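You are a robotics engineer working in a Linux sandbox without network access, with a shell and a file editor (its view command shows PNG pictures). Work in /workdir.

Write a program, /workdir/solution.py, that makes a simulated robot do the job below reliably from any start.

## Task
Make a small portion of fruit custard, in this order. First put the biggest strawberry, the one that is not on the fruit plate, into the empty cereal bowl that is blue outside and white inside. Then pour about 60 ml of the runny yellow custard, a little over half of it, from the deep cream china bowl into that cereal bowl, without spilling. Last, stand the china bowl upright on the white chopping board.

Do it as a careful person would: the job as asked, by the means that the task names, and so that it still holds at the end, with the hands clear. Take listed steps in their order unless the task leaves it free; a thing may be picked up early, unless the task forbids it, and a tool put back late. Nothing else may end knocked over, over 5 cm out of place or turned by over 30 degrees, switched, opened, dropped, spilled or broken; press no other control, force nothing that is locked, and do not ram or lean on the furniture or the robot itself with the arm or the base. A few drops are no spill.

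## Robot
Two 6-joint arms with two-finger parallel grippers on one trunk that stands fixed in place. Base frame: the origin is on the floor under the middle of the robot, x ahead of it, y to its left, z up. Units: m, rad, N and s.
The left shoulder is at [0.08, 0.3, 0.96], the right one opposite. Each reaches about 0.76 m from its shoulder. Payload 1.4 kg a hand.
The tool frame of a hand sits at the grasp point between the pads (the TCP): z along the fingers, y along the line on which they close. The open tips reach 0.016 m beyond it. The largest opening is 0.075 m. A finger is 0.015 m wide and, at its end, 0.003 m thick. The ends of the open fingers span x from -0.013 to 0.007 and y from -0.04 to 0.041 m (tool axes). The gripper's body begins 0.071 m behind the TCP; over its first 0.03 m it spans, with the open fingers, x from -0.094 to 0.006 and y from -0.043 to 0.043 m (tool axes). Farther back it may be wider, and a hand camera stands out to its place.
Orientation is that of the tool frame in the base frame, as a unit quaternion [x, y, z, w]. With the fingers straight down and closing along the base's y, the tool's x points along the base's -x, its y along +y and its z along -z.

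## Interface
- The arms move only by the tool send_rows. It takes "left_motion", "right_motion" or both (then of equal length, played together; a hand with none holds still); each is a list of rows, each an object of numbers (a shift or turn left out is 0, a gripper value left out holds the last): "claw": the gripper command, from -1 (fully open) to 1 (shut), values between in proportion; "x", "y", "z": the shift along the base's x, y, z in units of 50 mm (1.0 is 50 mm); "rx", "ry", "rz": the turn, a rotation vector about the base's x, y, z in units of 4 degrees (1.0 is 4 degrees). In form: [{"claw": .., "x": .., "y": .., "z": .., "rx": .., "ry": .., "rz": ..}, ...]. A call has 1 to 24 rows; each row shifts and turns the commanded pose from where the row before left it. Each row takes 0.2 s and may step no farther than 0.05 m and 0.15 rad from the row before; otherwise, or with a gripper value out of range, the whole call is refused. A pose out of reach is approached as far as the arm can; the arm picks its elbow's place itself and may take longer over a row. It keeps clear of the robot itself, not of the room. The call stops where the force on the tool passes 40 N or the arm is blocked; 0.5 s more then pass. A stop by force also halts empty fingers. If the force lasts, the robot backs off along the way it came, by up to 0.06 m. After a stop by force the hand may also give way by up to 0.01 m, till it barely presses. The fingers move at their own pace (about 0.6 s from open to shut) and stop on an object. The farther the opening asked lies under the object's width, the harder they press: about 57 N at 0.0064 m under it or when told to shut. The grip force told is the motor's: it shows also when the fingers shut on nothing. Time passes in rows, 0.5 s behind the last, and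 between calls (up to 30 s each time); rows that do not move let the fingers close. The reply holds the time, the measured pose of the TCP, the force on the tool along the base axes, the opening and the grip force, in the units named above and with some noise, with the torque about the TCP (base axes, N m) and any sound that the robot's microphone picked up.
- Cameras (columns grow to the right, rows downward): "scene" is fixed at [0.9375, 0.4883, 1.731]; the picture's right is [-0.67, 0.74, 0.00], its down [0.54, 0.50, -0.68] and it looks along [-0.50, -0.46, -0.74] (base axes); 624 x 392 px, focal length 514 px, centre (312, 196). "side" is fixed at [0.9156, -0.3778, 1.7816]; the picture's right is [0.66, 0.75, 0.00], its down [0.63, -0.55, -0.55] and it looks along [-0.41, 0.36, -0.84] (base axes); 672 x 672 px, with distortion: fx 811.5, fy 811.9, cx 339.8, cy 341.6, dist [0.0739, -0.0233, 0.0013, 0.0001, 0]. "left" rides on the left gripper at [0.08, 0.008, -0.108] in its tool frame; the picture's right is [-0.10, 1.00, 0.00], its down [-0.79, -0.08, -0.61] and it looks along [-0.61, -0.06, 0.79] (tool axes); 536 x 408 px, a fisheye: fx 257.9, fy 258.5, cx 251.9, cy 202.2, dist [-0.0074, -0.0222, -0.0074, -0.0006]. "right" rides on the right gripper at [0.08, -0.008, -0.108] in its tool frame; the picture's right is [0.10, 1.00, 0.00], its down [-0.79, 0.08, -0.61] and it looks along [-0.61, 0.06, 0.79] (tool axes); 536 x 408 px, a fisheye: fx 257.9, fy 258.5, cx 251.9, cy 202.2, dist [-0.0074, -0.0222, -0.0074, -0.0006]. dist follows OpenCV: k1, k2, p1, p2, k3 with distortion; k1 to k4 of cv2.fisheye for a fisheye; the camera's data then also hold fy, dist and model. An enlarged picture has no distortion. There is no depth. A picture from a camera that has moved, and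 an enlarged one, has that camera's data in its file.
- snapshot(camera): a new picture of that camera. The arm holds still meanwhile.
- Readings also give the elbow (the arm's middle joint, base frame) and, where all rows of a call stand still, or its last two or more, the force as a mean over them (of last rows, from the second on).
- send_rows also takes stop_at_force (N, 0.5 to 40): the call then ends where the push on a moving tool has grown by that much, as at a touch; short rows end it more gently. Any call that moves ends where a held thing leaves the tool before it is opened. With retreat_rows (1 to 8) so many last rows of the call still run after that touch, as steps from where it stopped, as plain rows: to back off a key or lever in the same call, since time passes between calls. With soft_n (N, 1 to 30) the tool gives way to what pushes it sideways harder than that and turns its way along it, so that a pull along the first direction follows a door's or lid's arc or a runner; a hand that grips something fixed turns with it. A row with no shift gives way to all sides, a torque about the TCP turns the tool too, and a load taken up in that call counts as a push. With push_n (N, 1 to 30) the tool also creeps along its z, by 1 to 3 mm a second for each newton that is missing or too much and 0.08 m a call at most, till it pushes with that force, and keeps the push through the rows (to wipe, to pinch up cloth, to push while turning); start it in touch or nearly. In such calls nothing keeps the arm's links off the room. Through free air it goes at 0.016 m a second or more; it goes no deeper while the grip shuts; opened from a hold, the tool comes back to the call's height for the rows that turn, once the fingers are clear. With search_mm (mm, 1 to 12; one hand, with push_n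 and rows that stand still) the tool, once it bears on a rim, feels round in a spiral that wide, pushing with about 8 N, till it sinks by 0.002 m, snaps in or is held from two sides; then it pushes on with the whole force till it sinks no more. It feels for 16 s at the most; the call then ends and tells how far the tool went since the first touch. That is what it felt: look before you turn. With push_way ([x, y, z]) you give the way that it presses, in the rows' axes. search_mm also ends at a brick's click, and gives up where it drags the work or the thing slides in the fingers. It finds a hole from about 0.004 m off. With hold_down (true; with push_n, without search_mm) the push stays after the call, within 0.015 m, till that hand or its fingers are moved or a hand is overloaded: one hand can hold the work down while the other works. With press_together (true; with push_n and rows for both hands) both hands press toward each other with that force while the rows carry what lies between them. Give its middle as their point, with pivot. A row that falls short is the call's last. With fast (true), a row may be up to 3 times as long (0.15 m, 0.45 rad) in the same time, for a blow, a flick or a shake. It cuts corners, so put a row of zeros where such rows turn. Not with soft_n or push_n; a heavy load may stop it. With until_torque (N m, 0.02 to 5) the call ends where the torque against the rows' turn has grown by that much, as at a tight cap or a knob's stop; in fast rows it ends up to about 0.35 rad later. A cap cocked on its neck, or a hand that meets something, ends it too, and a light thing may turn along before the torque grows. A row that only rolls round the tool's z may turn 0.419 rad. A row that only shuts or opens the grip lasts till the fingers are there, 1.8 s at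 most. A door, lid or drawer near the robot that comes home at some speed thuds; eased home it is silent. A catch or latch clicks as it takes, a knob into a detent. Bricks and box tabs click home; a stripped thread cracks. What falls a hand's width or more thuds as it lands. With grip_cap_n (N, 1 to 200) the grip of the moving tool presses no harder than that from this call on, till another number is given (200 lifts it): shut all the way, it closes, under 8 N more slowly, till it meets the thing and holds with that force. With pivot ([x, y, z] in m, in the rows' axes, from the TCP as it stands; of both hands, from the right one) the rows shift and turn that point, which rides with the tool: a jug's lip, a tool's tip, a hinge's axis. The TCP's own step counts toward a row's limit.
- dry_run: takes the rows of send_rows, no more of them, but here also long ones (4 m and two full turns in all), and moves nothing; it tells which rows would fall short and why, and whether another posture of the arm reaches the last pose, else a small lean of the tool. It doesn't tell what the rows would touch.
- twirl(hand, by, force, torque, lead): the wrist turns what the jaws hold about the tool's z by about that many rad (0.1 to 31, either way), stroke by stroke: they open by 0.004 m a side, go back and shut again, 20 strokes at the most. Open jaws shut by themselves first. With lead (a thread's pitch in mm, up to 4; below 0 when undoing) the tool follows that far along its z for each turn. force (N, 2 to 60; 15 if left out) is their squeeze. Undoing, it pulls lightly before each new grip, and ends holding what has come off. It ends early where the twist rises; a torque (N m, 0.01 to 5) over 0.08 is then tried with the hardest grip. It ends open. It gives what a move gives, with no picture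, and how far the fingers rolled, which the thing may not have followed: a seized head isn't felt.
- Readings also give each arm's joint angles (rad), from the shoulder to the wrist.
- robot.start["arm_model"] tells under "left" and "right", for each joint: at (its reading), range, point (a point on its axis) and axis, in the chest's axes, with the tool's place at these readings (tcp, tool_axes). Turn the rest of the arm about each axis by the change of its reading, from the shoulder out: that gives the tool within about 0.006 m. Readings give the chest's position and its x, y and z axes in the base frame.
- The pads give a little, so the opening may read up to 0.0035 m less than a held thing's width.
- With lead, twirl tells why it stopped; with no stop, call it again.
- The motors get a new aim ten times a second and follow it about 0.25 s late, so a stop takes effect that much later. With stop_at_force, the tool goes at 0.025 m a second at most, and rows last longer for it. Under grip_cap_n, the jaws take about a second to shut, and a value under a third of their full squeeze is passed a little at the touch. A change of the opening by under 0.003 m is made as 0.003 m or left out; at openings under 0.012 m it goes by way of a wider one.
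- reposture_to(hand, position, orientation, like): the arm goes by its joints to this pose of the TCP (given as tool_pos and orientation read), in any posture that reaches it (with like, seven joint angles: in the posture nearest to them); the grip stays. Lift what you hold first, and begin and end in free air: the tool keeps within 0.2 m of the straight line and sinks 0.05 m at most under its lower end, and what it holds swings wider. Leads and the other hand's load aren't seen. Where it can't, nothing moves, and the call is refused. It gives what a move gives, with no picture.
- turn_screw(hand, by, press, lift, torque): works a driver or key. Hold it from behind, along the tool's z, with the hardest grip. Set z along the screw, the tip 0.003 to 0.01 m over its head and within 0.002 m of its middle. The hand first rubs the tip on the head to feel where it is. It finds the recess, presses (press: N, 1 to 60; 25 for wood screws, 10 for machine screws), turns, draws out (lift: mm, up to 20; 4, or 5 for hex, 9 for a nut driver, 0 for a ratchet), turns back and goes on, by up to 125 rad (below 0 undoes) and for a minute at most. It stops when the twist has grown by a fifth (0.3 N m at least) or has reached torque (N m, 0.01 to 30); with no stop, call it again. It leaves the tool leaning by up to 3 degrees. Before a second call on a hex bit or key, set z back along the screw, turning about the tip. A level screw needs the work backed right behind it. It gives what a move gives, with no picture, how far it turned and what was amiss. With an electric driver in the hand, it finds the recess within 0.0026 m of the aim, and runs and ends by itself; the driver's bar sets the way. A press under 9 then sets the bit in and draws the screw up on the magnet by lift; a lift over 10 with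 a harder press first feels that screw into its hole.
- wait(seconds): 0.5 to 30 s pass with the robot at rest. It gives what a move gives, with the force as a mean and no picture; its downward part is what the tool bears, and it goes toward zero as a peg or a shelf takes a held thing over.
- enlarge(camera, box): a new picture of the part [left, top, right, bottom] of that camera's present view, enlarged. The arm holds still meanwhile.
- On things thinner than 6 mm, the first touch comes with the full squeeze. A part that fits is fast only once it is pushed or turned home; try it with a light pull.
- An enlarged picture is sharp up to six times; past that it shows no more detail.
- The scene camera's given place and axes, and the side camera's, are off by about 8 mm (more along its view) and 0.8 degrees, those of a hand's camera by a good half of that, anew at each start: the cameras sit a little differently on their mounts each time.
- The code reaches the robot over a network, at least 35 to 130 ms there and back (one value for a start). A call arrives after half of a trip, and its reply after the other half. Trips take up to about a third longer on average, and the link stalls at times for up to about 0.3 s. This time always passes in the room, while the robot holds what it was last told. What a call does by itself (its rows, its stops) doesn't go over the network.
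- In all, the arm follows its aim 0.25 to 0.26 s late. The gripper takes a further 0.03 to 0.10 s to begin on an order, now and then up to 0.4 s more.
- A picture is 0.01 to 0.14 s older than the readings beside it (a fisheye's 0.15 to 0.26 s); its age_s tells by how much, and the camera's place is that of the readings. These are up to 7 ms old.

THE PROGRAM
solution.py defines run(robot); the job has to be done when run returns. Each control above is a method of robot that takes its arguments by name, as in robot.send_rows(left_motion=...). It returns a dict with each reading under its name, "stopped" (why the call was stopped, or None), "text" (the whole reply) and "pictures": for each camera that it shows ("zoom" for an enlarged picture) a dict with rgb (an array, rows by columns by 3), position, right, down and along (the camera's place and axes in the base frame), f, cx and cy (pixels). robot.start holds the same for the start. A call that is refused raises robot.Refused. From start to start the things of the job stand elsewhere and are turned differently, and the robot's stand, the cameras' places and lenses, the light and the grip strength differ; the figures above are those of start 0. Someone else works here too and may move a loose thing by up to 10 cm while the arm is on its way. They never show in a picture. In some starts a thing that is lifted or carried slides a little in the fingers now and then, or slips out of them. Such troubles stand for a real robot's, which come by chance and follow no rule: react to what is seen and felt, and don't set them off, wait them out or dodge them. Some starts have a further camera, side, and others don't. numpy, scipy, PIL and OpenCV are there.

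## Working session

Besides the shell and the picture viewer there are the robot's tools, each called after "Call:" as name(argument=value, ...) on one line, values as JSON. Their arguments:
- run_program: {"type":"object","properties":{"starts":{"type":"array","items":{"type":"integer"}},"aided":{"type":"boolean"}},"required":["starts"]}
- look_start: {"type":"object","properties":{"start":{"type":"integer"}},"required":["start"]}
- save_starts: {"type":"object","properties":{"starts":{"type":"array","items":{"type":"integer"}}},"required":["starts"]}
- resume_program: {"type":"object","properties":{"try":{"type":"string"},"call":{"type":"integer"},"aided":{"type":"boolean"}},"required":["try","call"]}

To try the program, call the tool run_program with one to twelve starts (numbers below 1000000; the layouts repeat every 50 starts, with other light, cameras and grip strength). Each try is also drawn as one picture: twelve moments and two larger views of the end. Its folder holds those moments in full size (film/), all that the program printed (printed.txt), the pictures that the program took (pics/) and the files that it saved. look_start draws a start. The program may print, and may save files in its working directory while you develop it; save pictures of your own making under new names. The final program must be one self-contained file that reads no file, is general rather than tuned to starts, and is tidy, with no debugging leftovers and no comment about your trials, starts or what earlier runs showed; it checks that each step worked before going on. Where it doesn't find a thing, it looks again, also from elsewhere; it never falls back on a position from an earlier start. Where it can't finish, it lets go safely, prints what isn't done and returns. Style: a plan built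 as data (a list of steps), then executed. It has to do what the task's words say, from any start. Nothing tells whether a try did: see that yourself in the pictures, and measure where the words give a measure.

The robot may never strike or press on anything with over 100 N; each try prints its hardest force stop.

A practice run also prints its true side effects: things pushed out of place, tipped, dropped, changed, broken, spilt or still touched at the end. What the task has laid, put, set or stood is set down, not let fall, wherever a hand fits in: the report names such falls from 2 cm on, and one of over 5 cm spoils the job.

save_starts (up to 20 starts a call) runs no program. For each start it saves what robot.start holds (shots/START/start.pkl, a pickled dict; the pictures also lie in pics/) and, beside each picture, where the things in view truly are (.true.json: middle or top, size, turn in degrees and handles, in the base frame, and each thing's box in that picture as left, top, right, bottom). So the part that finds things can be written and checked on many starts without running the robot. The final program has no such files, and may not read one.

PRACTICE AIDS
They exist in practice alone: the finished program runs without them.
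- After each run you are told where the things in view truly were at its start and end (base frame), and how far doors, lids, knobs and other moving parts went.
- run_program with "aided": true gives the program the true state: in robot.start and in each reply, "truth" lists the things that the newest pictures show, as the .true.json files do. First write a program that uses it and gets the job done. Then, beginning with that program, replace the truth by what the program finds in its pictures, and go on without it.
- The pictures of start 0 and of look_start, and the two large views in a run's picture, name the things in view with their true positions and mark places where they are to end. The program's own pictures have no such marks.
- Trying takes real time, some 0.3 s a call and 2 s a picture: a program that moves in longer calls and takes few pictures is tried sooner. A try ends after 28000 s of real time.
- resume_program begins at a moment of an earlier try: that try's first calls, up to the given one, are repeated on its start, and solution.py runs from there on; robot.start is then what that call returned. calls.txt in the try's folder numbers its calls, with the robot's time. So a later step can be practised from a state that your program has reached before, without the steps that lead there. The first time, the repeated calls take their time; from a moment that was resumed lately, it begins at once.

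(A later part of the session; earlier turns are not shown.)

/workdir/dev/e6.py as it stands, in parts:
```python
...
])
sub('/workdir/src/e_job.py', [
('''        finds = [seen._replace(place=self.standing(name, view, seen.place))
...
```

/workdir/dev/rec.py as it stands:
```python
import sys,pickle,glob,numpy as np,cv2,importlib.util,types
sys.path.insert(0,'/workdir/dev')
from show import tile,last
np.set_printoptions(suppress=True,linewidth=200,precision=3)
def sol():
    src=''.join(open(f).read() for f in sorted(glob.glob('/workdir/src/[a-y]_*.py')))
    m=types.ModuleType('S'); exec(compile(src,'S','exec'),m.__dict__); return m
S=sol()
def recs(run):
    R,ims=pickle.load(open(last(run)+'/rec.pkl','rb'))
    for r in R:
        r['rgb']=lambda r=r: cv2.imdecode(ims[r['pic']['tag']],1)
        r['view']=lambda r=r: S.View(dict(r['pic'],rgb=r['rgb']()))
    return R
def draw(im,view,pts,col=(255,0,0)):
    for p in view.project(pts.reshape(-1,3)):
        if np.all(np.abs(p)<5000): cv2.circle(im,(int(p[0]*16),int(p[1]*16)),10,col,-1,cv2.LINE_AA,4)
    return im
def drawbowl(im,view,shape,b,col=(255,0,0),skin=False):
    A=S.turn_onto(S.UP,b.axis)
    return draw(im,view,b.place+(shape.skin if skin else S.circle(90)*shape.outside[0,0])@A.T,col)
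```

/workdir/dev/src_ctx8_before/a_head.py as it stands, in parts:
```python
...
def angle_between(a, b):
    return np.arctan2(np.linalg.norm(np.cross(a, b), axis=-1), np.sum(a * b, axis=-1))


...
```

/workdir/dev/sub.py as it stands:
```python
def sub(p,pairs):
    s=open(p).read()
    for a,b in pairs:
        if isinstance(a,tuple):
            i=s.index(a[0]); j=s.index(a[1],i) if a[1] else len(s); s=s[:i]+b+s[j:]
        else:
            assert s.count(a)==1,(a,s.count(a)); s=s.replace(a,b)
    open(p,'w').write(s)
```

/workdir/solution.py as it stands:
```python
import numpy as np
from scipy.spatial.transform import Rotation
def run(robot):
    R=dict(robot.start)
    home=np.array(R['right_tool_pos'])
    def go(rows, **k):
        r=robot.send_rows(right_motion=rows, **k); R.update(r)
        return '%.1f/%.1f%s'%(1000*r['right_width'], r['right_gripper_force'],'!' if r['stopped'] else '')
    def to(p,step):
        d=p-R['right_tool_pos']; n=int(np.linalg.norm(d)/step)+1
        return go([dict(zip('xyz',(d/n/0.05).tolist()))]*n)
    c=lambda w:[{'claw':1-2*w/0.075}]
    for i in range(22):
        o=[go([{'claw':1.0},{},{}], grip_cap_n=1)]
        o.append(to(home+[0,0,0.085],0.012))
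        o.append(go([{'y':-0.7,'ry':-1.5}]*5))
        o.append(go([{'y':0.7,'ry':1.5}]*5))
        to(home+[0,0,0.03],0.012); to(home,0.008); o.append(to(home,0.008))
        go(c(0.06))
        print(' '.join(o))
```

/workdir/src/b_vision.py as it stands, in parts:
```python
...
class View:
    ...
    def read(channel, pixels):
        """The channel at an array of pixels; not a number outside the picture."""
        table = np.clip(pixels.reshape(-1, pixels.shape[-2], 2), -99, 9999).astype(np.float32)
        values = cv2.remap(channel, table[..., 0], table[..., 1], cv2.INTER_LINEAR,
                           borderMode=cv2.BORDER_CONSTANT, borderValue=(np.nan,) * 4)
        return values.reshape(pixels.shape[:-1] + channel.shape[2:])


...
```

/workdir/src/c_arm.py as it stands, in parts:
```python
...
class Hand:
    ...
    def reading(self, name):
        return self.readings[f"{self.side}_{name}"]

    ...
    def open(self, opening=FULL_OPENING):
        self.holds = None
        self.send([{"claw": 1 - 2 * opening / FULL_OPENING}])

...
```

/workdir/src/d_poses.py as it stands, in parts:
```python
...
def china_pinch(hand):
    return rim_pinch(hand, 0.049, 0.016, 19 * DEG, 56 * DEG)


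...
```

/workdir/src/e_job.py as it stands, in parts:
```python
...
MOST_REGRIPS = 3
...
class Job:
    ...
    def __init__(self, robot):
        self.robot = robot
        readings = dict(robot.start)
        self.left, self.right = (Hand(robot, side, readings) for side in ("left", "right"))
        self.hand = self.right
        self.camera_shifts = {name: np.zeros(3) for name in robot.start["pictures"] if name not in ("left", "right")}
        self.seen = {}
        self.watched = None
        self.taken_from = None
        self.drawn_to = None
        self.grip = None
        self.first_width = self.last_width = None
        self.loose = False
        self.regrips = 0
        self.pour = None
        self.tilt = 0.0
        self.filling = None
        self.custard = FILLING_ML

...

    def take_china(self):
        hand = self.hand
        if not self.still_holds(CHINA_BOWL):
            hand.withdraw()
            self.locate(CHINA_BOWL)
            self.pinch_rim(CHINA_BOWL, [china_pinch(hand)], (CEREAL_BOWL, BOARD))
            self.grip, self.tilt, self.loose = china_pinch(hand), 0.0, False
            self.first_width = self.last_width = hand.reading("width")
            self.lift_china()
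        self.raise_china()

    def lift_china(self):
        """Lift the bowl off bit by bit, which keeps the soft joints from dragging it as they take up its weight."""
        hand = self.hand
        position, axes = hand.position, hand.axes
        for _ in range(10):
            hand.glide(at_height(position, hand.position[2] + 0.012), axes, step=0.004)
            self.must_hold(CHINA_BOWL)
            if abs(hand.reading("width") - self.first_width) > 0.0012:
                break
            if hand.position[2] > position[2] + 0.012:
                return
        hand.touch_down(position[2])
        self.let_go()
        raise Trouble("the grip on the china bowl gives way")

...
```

```bash
cd /workdir && cat src/d_poses.py src/z_debug.py; cat dev/t81.py; cat dev/sum.sh
```

```text
# ---------------------------------------------------------------- choosing poses

BERRY_AHEAD = 0.004
BERRY_OPENING = 0.048
RIM_OPENING = 0.0375
BERRY_HOVER = 0.085
RIM_HOVERS = ((0.08, 0.85), (0.056, 0.55))
CARRY_Z = CEREAL_Z + CHINA.height + 0.019
LANDING = 0.018
EASY_REACH = 0.66
MOST_DRAW = 0.038
LEAST_MARGIN = 0.054


def about_up(angles):
    return rot(np.multiply.outer(angles, UP))


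def over(hand, positions, height, back=0.55):
    """Higher up, and drawn back toward the shoulder by that share of the height."""
    return positions + UP * height - back * height * heading(hand.arm.bearing(positions))


def aloft(hand, positions, height):
    """Higher up with a load: drawn back only where the reach needs it, else away from the counter's edge."""
    back = np.interp(flat_distance(positions, hand.arm.pivots[0]), [0.48, 0.56], [-0.12, 0.55])
    return over(hand, positions, height, back[..., None])


def board_margin(board, points):
    """How far inside the board's edges points lie."""
    local = (points - board.place) @ np.array([board.axis, np.cross(UP, board.axis)]).T
    return np.min(BOARD_SIZE / 2 - np.abs(local), axis=-1)


def bowl_obstacle(shape, place):
    return lambda points: shape.gap(points - place)


def board_obstacle(board):
    return lambda points: np.maximum(-board_margin(board, points), points[..., 2] - BOARD_Z)


def choose(hand, stages, merit, skin, obstacles, what):
    """Index of the best candidate whose poses are in reach and clear of the obstacles at every stage."""
    alive = np.arange(len(merit))
    room, elbow = np.full(len(merit), 0.018), np.full(len(merit), 0.9)
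    for positions, axes in stages:
        postures, reached = hand.solve(positions[alive], axes[alive])
        alive, postures = alive[reached], postures[reached]
        points = placed(skin, positions[alive], axes[alive])
        gaps = [points[:, skin[:, 2] < -0.05, 2] - COUNTER_Z] + [gap(points) for gap in obstacles]
        room[alive] = np.minimum(room[alive], np.hstack(gaps).min(axis=1))
        elbow[alive] = np.minimum(elbow[alive], postures[:, 2])
        alive = alive[room[alive] > 0.005]
        if not len(alive):
            raise OutOfReach(f"the {hand.side} hand cannot reach {what}")
    return alive[np.argmax((merit + 100 * room + 1.5 * elbow)[alive])]


def turning_cost(hand, axes):
    return 0.3 * np.linalg.norm(rotvec(axes @ hand.axes.T), axis=1)


def leaning_axes(hand, place, veer, pitch, roll):
    """Fingers down, then pitched away from the shoulder and rolled about themselves."""
    return about_up(hand.arm.bearing(place) + veer) @ rot(np.outer(pitch, [0, -1, 0])) @ FINGERS_DOWN @ about_up(roll)


def berry_grip_pose(hand, berry, obstacles):
    """A pose round the strawberry that has both fingertips about equally high over the counter."""
    veer, pitch, roll = grid(np.arange(-60, 61, 10) * DEG, np.arange(10, 56, 5) * DEG, np.arange(-20, 21, 10) * DEG)
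    axes = leaning_axes(hand, berry, veer, pitch, roll)
    positions = berry - axes[:, :, 2] * BERRY_AHEAD
    merit = -1.5 * pitch - 0.3 * np.abs(veer) - 8 * np.abs(axes[:, 2, 1]) - turning_cost(hand, axes)
    stages = [(positions + UP * height, axes) for height in (0, BERRY_HOVER, 0.05, 0.025)]
    best = choose(hand, stages, merit, hand_skin(FULL_OPENING), obstacles, "the strawberry")
    return positions[best], axes[best]


def berry_release_pose(hand, cereal, obstacles):
    """A pose that has the strawberry as low in the cereal bowl as the hand's size and reach allow."""
    pitch, roll, beyond, lift = grid(np.arange(34, 75, 4) * DEG, np.arange(-45, 46, 15) * DEG,
                                     np.arange(-0.04, 0.025, 0.008), [0.005, 0.010, 0.015, 0.022, 0.029, 0.036])
    axes = leaning_axes(hand, cereal, 0 * pitch, pitch, roll)
    berries = (cereal + np.outer(beyond, heading(hand.arm.bearing(cereal)))
               + np.outer(CEREAL.floor + BERRY_RADIUS + lift, UP))
    positions = berries - axes[:, :, 2] * BERRY_AHEAD
    merit = (-50 * lift - 60 * np.maximum(lift - 0.015, 0) - 10 * np.abs(beyond) - 0.6 * np.abs(roll) - 0.5 * pitch
             - 500 * np.maximum(BERRY_RADIUS + 0.004 - CEREAL.gap(berries - cereal), 0) - turning_cost(hand, axes))
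    stages = [(over(hand, positions, height), axes) for height in (0, 0.03, CEREAL_Z + 0.065 - positions[:, 2:])]
    best = choose(hand, stages, merit, hand_skin(BERRY_OPENING), obstacles, "into the cereal bowl")
    return positions[best], axes[best]


def rim_pinch(hand, radius, depth, wall_lean, slant):
    """A bowl in the tool's frame, pinched by its outward wall with the fingers slanting along the rim."""
    axes = rot([0, -wall_lean, 0]) @ rot([-slant, 0, 0]) @ np.array([[0, -hand.outward, 0], [1, 0, 0], [0, 0, -1.0]])
    return Seen(np.array([radius, 0, depth]) @ axes, UP @ axes, 1.0)


def china_pinch(hand):
    return rim_pinch(hand, 0.049, 0.016, 19 * DEG, 56 * DEG)


def cereal_pinches(hand):
    return [rim_pinch(hand, 0.070, 0.010, 16 * DEG, slant * DEG) for slant in range(44, 69, 4)]


def holding(grip, rims, frames):
    """Tool poses that put a held bowl at rims, turned to frames (x from the fingers across the bowl)."""
    across = unit(grip.place - grip.axis * (grip.place @ grip.axis))
    axes = frames @ np.array([across, np.cross(grip.axis, across), grip.axis])
    return rims - axes @ grip.place, axes


def rim_grip_pose(hand, rim, pinches, obstacles, draw=0.0):
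    """A pose to pinch a bowl's wall from, with room to come down on it and to draw it nearer."""
    yaw, bearing = np.arange(10, 111, 4) * DEG, hand.arm.bearing(rim)
    frames = about_up(bearing - hand.outward * yaw)
    positions, axes = map(np.concatenate, zip(*[holding(pinch, rim, frames) for pinch in pinches]))
    merit = -np.tile(np.abs(yaw - 60 * DEG), len(pinches)) - turning_cost(hand, axes)
    stages = [(positions, axes), (positions - draw * heading(bearing), axes)]
    stages += [(over(hand, positions, *hover), axes) for hover in RIM_HOVERS]
    best = choose(hand, stages, merit, hand_skin(RIM_OPENING), obstacles, "the bowl's rim")
    return positions[best], axes[best]


# How to pour: the point under the lip, the bowl's yaw, and the way of the lip in the bowl's frame.
Pour = namedtuple("Pour", "target yaw lip")


def pouring(hand, grip, pour, tilt):
    """Tool poses with the china bowl tilted about its lip, which comes forward and down before it drips."""
    frames = about_up(pour.yaw) @ rot(np.cross(UP, heading(pour.lip)) * np.asarray(tilt)[..., None])
    height = np.interp(tilt, [0, 22 * DEG, 50 * DEG], [CARRY_Z - CEREAL_Z, 0.050, 0.031])
    back = np.interp(tilt, [0, 16 * DEG], [0.02, 0])[..., None] * heading(hand.arm.bearing(pour.target))
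    lip = (frames @ heading(pour.lip)[..., None])[..., 0] * CHINA.radius
    return holding(grip, pour.target + np.multiply.outer(height, UP) - back - lip, frames)


def pour_plan(hand, grip, cereal):
    yaw, lip, nearer = grid(np.arange(32, 93, 6) * DEG, np.arange(5, 76, 10) * DEG, np.arange(0, 0.041, 0.008))
    bearing = hand.arm.bearing(cereal)
    targets = cereal - 0.012 * heading(bearing + yaw + lip) - np.outer(nearer, heading(bearing))
    pours = Pour(targets, bearing + yaw, lip)
    stages = [pouring(hand, grip, pours, tilt * DEG) for tilt in (16, 0, 35, 52)]
    merit = (-0.5 * np.abs(lip - 45 * DEG) - 0.5 * np.abs(yaw - 62 * DEG) - 25 * nearer
             - turning_cost(hand, stages[1][1]))
    best = choose(hand, stages, merit, hand_skin(0.005), [bowl_obstacle(CEREAL, cereal)], "over the cereal bowl")
    return Pour(*(values[best] for values in pours))


def places_on(board):
    """Places for the rim of the china bowl as it stands on the board, and how good each is."""
    along, across = grid(*[np.linspace(-half, half, int(half / 0.004)) for half in BOARD_SIZE / 2 - LEAST_MARGIN])
    rims = board.place + np.outer(along, board.axis) + np.outer(across, np.cross(UP, board.axis)) + UP * CHINA.height
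    return rims, 40 * np.minimum(board_margin(board, rims), 0.08)


def places_between(home, board, cereal):
    """Free places on the counter between the china bowl's own and the board, the better where the left hand reaches."""
    x, y = grid(np.linspace(home[0], board.place[0], 5), np.linspace(home[1], board.place[1], 60))
    rims = np.column_stack([x, y, np.full(len(x), CHINA_Z)])
    room = np.minimum(flat_distance(rims, cereal) - CEREAL.radius, -board_margin(board, rims)) - CHINA.radius
    worth = 40 * np.minimum(room, 0.04) - 40 * np.maximum(flat_distance(rims, SHOULDERS[0]) - 0.62, 0)
    return rims[room > 0.01], worth[room > 0.01]


def standing_pose(hand, grip, rims, worth, obstacles):
    """A pose that stands the held china bowl at the best of the given places for its rim."""
    index, yaw = grid(np.arange(len(rims)), np.arange(36, 85, 12) * DEG)
    positions, axes = holding(grip, rims[index], about_up(hand.arm.bearing(rims[index]) - hand.outward * yaw))
    merit = (worth[index] - 0.3 * np.abs(yaw - 60 * DEG) - np.linalg.norm(positions - hand.position, axis=1)
             - turning_cost(hand, axes))
    stages = [(positions + UP * LANDING, axes), (positions + UP * 0.003, axes),
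              (aloft(hand, positions, CARRY_Z - rims[0, 2]), axes)]
    skin = np.concatenate([hand_skin(RIM_OPENING), grip.place + circle(36) * CHINA.radius @ turn_onto(UP, grip.axis).T])
    best = choose(hand, stages, merit, skin, obstacles, "a place for the china bowl")
    return positions[best], axes[best]


def viewing_posture(hand, place, distance=0.3):
    """A posture that shows the camera place from above, with the hand well off to its own side of it."""
    skin = hand_skin(0)[::5]
    sights = place + np.concatenate([circle(8) * 0.085, circle(8) * 0.06 + [0.03, -0.06 * hand.outward, 0.07]])
    random = np.random.default_rng(0)
    postures = random.uniform(hand.arm.low, hand.arm.high, (20000, 6))
    for spread in (0.3, 0.2, 0.1, 0.05, 0.03):
        positions, axes = hand.arm.poses(postures)
        points = placed(skin, positions, axes)
        local = (sights - positions[:, None]) @ axes - hand.camera.position
        x, y, z = np.moveaxis(unit(local) @ hand.camera.axes, -1, 0)
        hidden = np.maximum.reduce([y + 0.2 - 0.5 * np.abs(x), -0.62 - y, 0.68 - z, np.zeros_like(x)]).max(axis=1)
        intrusion = np.maximum.reduce([1.06 - points[..., 2], points[..., 0] - place[0] - 0.04, 0.22 - points[..., 0],
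                                       0.09 - hand.outward * (points[..., 1] - place[1])]).max(axis=1)
        eye = positions + axes @ hand.camera.position - place
        merit = (np.minimum(unit(eye)[:, 2], 0.85) - 2 * np.abs(np.linalg.norm(eye, axis=1) - distance) - 4 * hidden
                 - 20 * np.maximum(intrusion, 0) - 0.03 * np.linalg.norm(postures - hand.posture, axis=1))
        best = postures[np.argsort(-merit)[:40]]
        postures = np.repeat(best, 100, axis=0) + random.normal(0, spread, (4000, 6))
        postures = np.clip(postures, hand.arm.low, hand.arm.high)
    return best[0]


# ---------------------------------------------------------------- DEV ONLY
import pickle, time, traceback
np.set_printoptions(suppress=True, linewidth=200, precision=3)
_LOG = open('log.txt', 'w'); _REC = []; _S = {}
def _log(*a): print('%6.1f' % _S.get('t', 0), *a, file=_LOG, flush=True)
def _mm(v): return '[' + ' '.join('%.1f' % (1000 * x) for x in v) + ']'
def _truth(key):
    for t in _S.get('truth') or []:
        if key in t['name'] and 'centre' in t and 'size' in t: return np.array(t['centre']), t.get('tilt')
    return None, None
import os, re
_m = re.search(r'start(\d+)', os.getcwd()); _N = int(_m.group(1)) if _m else -1; _log('cwd', os.getcwd())
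NO_SIDE = 3000 <= _N < 5000 or _N >= 70000; BLIND = 4000 <= _N < 5000
_fv = Job.fixed_views
Job.fixed_views = lambda s: [] if BLIND and not s.has_seen_all() else _fv(s)
class _Spy:
    def __init__(s, r): s.r = r; s.start = dict(r.start, pictures={k: v for k, v in r.start['pictures'].items() if not (NO_SIDE and k == 'side')}); s.Refused = r.Refused; s.n = 0; _S['truth'] = r.start.get('truth')
    def __getattr__(s, name):
        def call(**k):
            r = getattr(s.r, name)(**k); s.n += 1
            _S['t'] = r.get('time_s', _S.get('t', 0)); _S['n'] = s.n
            if r.get('truth'): _S['truth'] = r['truth']
            _S['side'] = sd = 'left' if _S.get('job') and _S['job'].hand.side == 'left' else 'right'
            w = r.get(sd + '_width')
            if sd + '_tool_pos' in r: _S.setdefault('trail', []).append(np.array(r[sd + '_tool_pos']))
            if w is not None:
                if 0.00025 < abs(w - _S.get('w', w)) and max(w, _S['w']) < 0.045: _log('   WIDTH call', s.n, name, _S['w'], '->', w, r[sd + '_tool_pos'])
                _S['w'] = w
            for key in ('big straw', 'cereal bowl', 'china', 'board'):
                t = _truth(key)[0]; o = _S.setdefault('pos', {}).get(key)
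                if t is not None:
                    if o is not None and np.linalg.norm(t - o) > 0.004 and not (key in ('big straw', 'china') and (w or _S.get('w', 1)) < 0.045 and max(t[2], o[2]) > 0.93): _log('   MOVED', key, _mm(t - o), 'call', s.n, name, 'hand', r.get(sd + '_tool_pos'))
                    _S['pos'][key] = t
            if name == 'send_rows':
                odd = [l for l in r['text'].split('\n') if not l.startswith(('time_s', 'left_', 'right_', 'chest', 'right joints allow', 'left joints allow'))]
                if odd or r['stopped']: _log('   ! call', s.n, r['stopped'], odd)
            for cam, p in r.get('pictures', {}).items(): p['tag'] = '%03d_%s' % (s.n, k.get('camera'))
            return r
        return call
_vinit = View.__init__
def _vi(s, p): _vinit(s, p); s.pic = p
View.__init__ = _vi
def _wrapfind(name, key=None, dz=0):
    f = globals()[name]
    def g(view, *a, **k):
        _S['depth'] = _S.get('depth', 0) + 1
        r = f(view, *a, **k); _S['depth'] -= 1
        if _S['depth'] == 0:
            txt = r
            if isinstance(r, Seen):
                txt = '%s tilt %.1f sup %.2f' % (_mm(r.place), angle_between(r.axis, UP) / DEG, r.support); t, tl = _truth(key)
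                if t is not None: txt += ' err %s truetilt %s' % (_mm(r.place - t - UP * dz), tl)
            _log('    ', name, view.pic.get('tag'), txt)
            pic = {k2: v for k2, v in view.pic.items() if k2 != 'rgb'}; pic.update(position=view.position, right=view.axes[:, 0], down=view.axes[:, 1], along=view.axes[:, 2])
            _S.setdefault('ims', {}).setdefault(pic.get('tag'), cv2.imencode('.png', view.pic['rgb'])[1])
            cl = lambda x: tuple(x) if isinstance(x, Seen) else ('CEREAL' if x is CEREAL else 'CHINA' if x is CHINA else x)
            _REC.append(dict(f=name, pic=pic, args=[cl(x) for x in a], out=cl(r), truth=_truth(key) if key else None))
        return r
    globals()[name] = g
for _a in (('find_berry', 'big straw'), ('find_cereal', 'cereal bowl', 0.034), ('find_china', 'china', 0.025), ('find_board', 'board', 0.006), ('fit_china', 'china', 0.025), ('fit_cereal', 'cereal bowl', 0.034), ('custard_in',), ('berry_in',)): _wrapfind(*_a)
for _k, _f in list(FINDERS.items()): FINDERS[_k] = globals()[_f.__name__]
def _wrapm(cls, name, after):
    f = getattr(cls, name)
    def g(s, *a, **k):
        n = _S.get('n', 0); _S['n0'] = len(_S.setdefault('trail', []))
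        try: r = f(s, *a, **k)
        except Exception as e: _log('  X', name, repr(e)); raise
        _log(' ', name, '(calls %d-%d)' % (n + 1, _S.get('n', 0)), after(s, r, *a)); return r
    setattr(cls, name, g); return g
def _tt(key): t, tl = _truth(key); return '' if t is None else ' TRUE %s %s tilt %s' % (key, _mm(t), tl)
_wrapm(Hand, 'settle', lambda s, r, p, A, *a: '%s to %s miss %s %s elbow %.2f' % (s.side, _mm(p), _mm(s.position - p), (rotvec(s.axes @ A.T) / DEG).round(1), s.posture[2]) + (' trail ' + ' '.join(_mm(q + s.shift - p) for q in _S['trail'][_S['n0']:-1]) if len(_S['trail']) - _S['n0'] > 2 else ''))
_wrapm(Hand, 'come_down', lambda s, r, p, A: 'miss %s' % _mm(s.position - p) + (' HELD UP' if s.position[2] - p[2] > 0.004 else ''))
_wrapm(Hand, 'swing', lambda s, r, q: '%s at %s dq %s' % (s.side, _mm(s.position), (s.posture - q).round(2)))
_wrapm(Hand, 'shut', lambda s, r, f: '%s at %s width %.4f force %.1f' % (s.side, _mm(s.position), s.reading('width'), s.reading('gripper_force')) + _tt('big straw') + _tt('china'))
_wrapm(Hand, 'touch_down', lambda s, r, h: 'z-h ' + ' '.join('%.0f' % (1000 * (q[2] + s.shift[2] - h)) for q in _S['trail'][_S['n0'] - 1:]) + _tt('china'))
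_wrapm(Hand, 'level_by', lambda s, r, *a: '%s lean %s shift %s' % (s.side, (rotvec(s.lean) / DEG).round(1), _mm(s.shift)))
_open = Hand.open
def _op(s, *a): _log('  before open', _mm(s.position), 'w %.4f' % s.reading('width'), _tt('big straw'), _tt('china'), _tt('cereal bowl')); _open(s, *a)
Hand.open = _op
_wrapm(Job, 'tip', lambda s, r, t, p: 'to %.1f read %.1f' % (t / DEG, angle_between(s.held_china().axis, UP) / DEG) + _tt('china'))
_wait = Hand.wait
def _wt(s, t):
    _wait(s, t); j = _S['job']
    if t == 0.7: _log('   hold read %.1f want %.1f w %.4f' % (angle_between(j.held_china().axis, UP) / DEG, j.tilt / DEG, s.reading('width')), _tt('china'))
Hand.wait = _wt
_wrapm(Job, 'align_cameras', lambda s, r: ' '.join(k + _mm(v) for k, v in s.camera_shifts.items()))
_wrapm(Job, 'gauge', lambda s, r: 'CUSTARD %.1f POURED %.1f' % (s.custard, s.poured()))
_wrapm(Job, 'aim', lambda s, r: ('LOOSE ' if s.loose else '') + 'grip %s %s target %s yaw %.0f lip %.0f lean %s' % (_mm(s.grip.place), s.grip.axis, _mm(s.pour.target), (s.pour.yaw - s.right.arm.bearing(s.pour.target)) / DEG, s.pour.lip / DEG, (rotvec(s.right.lean) / DEG).round(1)) + _tt('cereal bowl'))
def _wrapplan(name):
    f = globals()[name]
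    def g(hand, *a):
        p, A = f(hand, *a); _log('   ', name, _mm(p), 'pitch %.0f roll %.0f' % (angle_between(A[:, 2], -UP) / DEG, np.arcsin(A[2, 1]) / DEG), 'rel', _mm(p - a[0]) if isinstance(a[0], np.ndarray) else ''); return p, A
    globals()[name] = g
for _a in ('berry_grip_pose', 'berry_release_pose', 'rim_grip_pose', 'standing_pose'): _wrapplan(_a)
_co = carry_out
def carry_out(job, step):
    _S['job'] = job
    _log('STEP', step.aim, 'call', _S.get('n', 0)); r = _co(job, step); _log('STEP result', r); return r
_run = run
def run(robot):
    t = time.process_time()
    try: _run(_Spy(robot))
    except Exception: _log(traceback.format_exc()); raise
    finally:
        _log('cpu %.0f' % (time.process_time() - t)); pickle.dump((_REC, _S.get('ims')), open('rec.pkl', 'wb'))
import sys; sys.path.insert(0,'dev')
from rec import *
import re
class H: outward=-1
nom=S.china_pinch(H); print(nom)
rows=[]
for f in sorted(glob.glob('runs/02[6-9]*/log.txt')+glob.glob('runs/0[3-9]*/log.txt')):
    w=None
    for l in open(f):
        m=re.search(r'shut .* width ([\d.]+) force ([\d.]+)',l)
        if m and float(m[2])>30: w=w0=float(m[1])
        m=re.search(r'WIDTH call \d+ \w+ ([\d.]+) -> ([\d.]+)',l)
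        if m: w=float(m[2])
        m=re.search(r' aim .*grip \[(.*?)\] \[(.*?)\]',l)
        if m:
            p=np.array(m[1].split(),float); a=S.unit(np.array(m[2].split(),float))
            rows.append((w*1000,w0*1000,p@a,S.angle_between(a,nom.axis)/S.DEG,'LOOSE' in l,f[5:8]+f.split('start')[1][:-8]))
A=np.array([r[:5] for r in rows],float)
for lo,hi in((0,4.5),(4.5,5),(5,5.4),(5.4,5.8),(5.8,6.3),(6.3,9)):
    k=(A[:,0]>=lo)&(A[:,0]<hi); print(lo,hi,k.sum(),'depth',np.percentile(A[k,2],[0,10,50,90,100]).round(1),'tilt',np.percentile(A[k,3],[0,10,50,90,100]).round(1))
for r in rows:
    if r[4]: print('%.1f (%.1f) depth %.1f tilt %.1f'%r[:4],r[5])
#!/bin/sh
# sum.sh RUN : short summary of logs
for d in /workdir/runs/$1*; do echo "== $(basename $d)"; grep -E "WIDTH|MOVED|CUSTARD|  X |  ! |touch_down|HELD UP|Traceback|Error|result False" $d/log.txt | grep -v "WIDTH.*0.0[0-9]* -> 0.0[1-4]\|WIDTH.* 0.0[1-4][0-9]* -> 0.00" | sed 's/(calls [0-9-]*)//;s/  */ /g' | cut -c1-${2:-130}; done
```

```bash
cd /workdir && python3 dev/t81.py
```

```text
Seen(place=array([0.001, 0.052, 0.   ]), axis=array([-0.784,  0.326, -0.529]), support=1.0)
0 4.5 3 depth [-11.5 -10.4  -5.9   6.    9. ] tilt [1.1 1.6 3.5 4.4 4.6]
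4.5 5 4 depth [-1.2 -1.2  0.2  1.5  1.6] tilt [5.6 5.9 7.  7.4 7.5]
5 5.4 14 depth [-1.9  0.6  5.8  8.9  9.1] tilt [ 5.7  6.2 10.  14.6 15.7]
5.4 5.8 22 depth [ 2.5  3.8  7.8  9.1 10.1] tilt [ 5.8  6.4  9.6 11.4 12.5]
5.8 6.3 36 depth [ 2.6  4.9  7.6  9.7 11.4] tilt [ 4.5  5.3  7.7 11.  14.3]
6.3 9 261 depth [ 4.3  6.4  9.1 11.2 12.8] tilt [0.8 2.5 3.6 5.8 8.4]
5.3 (7.3) depth 9.1 tilt 8.1 0261701
5.2 (7.3) depth 1.4 tilt 5.8 0272409
5.5 (6.7) depth 2.5 tilt 8.7 0272607
5.2 (6.7) depth 7.5 tilt 10.4 0283224
5.2 (7.0) depth 8.9 tilt 12.3 0295619
5.2 (7.0) depth 0.3 tilt 5.7 0306231
4.8 (7.0) depth 1.5 tilt 7.5 0306436
5.2 (7.2) depth 7.1 tilt 10.8 033681837
5.0 (7.0) depth -1.9 tilt 7.2 033681837
5.1 (7.4) depth 3.6 tilt 10.8 03370000
5.9 (7.0) depth 6.5 tilt 14.3 04133062
5.1 (6.7) depth 4.4 tilt 15.7 04133062
5.4 (6.6) depth 6.2 tilt 9.6 04134818
5.3 (7.3) depth 4.5 tilt 15.3 04140763
5.1 (7.2) depth 1.8 tilt 9.7 04140763
4.6 (6.6) depth -1.1 tilt 7.4 04140763
5.3 (6.8) depth 7.6 tilt 7.5 04317454
5.3 (6.5) depth 8.8 tilt 13.0 04317454
5.3 (6.5) depth 8.3 tilt 9.7 04317454
2.6 (6.7) depth -11.5 tilt 1.1 04318614
4.9 (6.6) depth -1.2 tilt 6.5 04344005
4.3 (6.6) depth -5.9 tilt 4.6 04359834
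4.9 (8.0) depth 1.6 tilt 5.6 0436900
```

```bash
cd /workdir && python3 - <<'E'
import sys; sys.path.insert(0,'dev')
from sub import sub
sub('src/e_job.py',[
("""            self.last_width = hand.reading("width")
            self.loose = self.regrips < MOST_REGRIPS and (
                self.last_width < min(0.0054, self.first_width - 0.0008)
                or angle_between(self.grip.axis, china_pinch(hand).axis) > 14 * DEG)
""","""            self.last_width = hand.reading("width")
            self.loose = self.regrips < MOST_REGRIPS and not self.grip_is_firm()
"""),
("""    def take_china(self):
""","""    def grip_is_firm(self):
        \"\"\"Whether the pads still lie well below the china bowl's rim, and about as they were set.\"\"\"
        return (self.last_width > 0.0049 and self.grip.place @ self.grip.axis > 0.003
                and angle_between(self.grip.axis, china_pinch(self.hand).axis) < 14 * DEG)

    def take_china(self):
"""),
("""            self.first_width = self.last_width = hand.reading("width")
""","""            self.last_width = hand.reading("width")
"""),
("""abs(hand.reading("width") - self.first_width) > 0.0012""","""abs(hand.reading("width") - self.last_width) > 0.0012"""),
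("""        self.first_width = self.last_width = None
""","""        self.last_width = None
"""),
])
E
grep -n first_width src/*.py; cat dev/build.sh; sh dev/build.sh dev; python3 -c "import ast;ast.parse(open('/workdir/solution.py').read())"
```

```text
#!/bin/sh
# build.sh [dev]: assemble solution.py
cd /workdir
cat src/[a-y]_*.py > solution.py
[ "$1" = dev ] && cat src/z_debug.py >> solution.py
python -c "import ast;ast.parse(open('solution.py').read())" && wc -l solution.py
1651 solution.py
```

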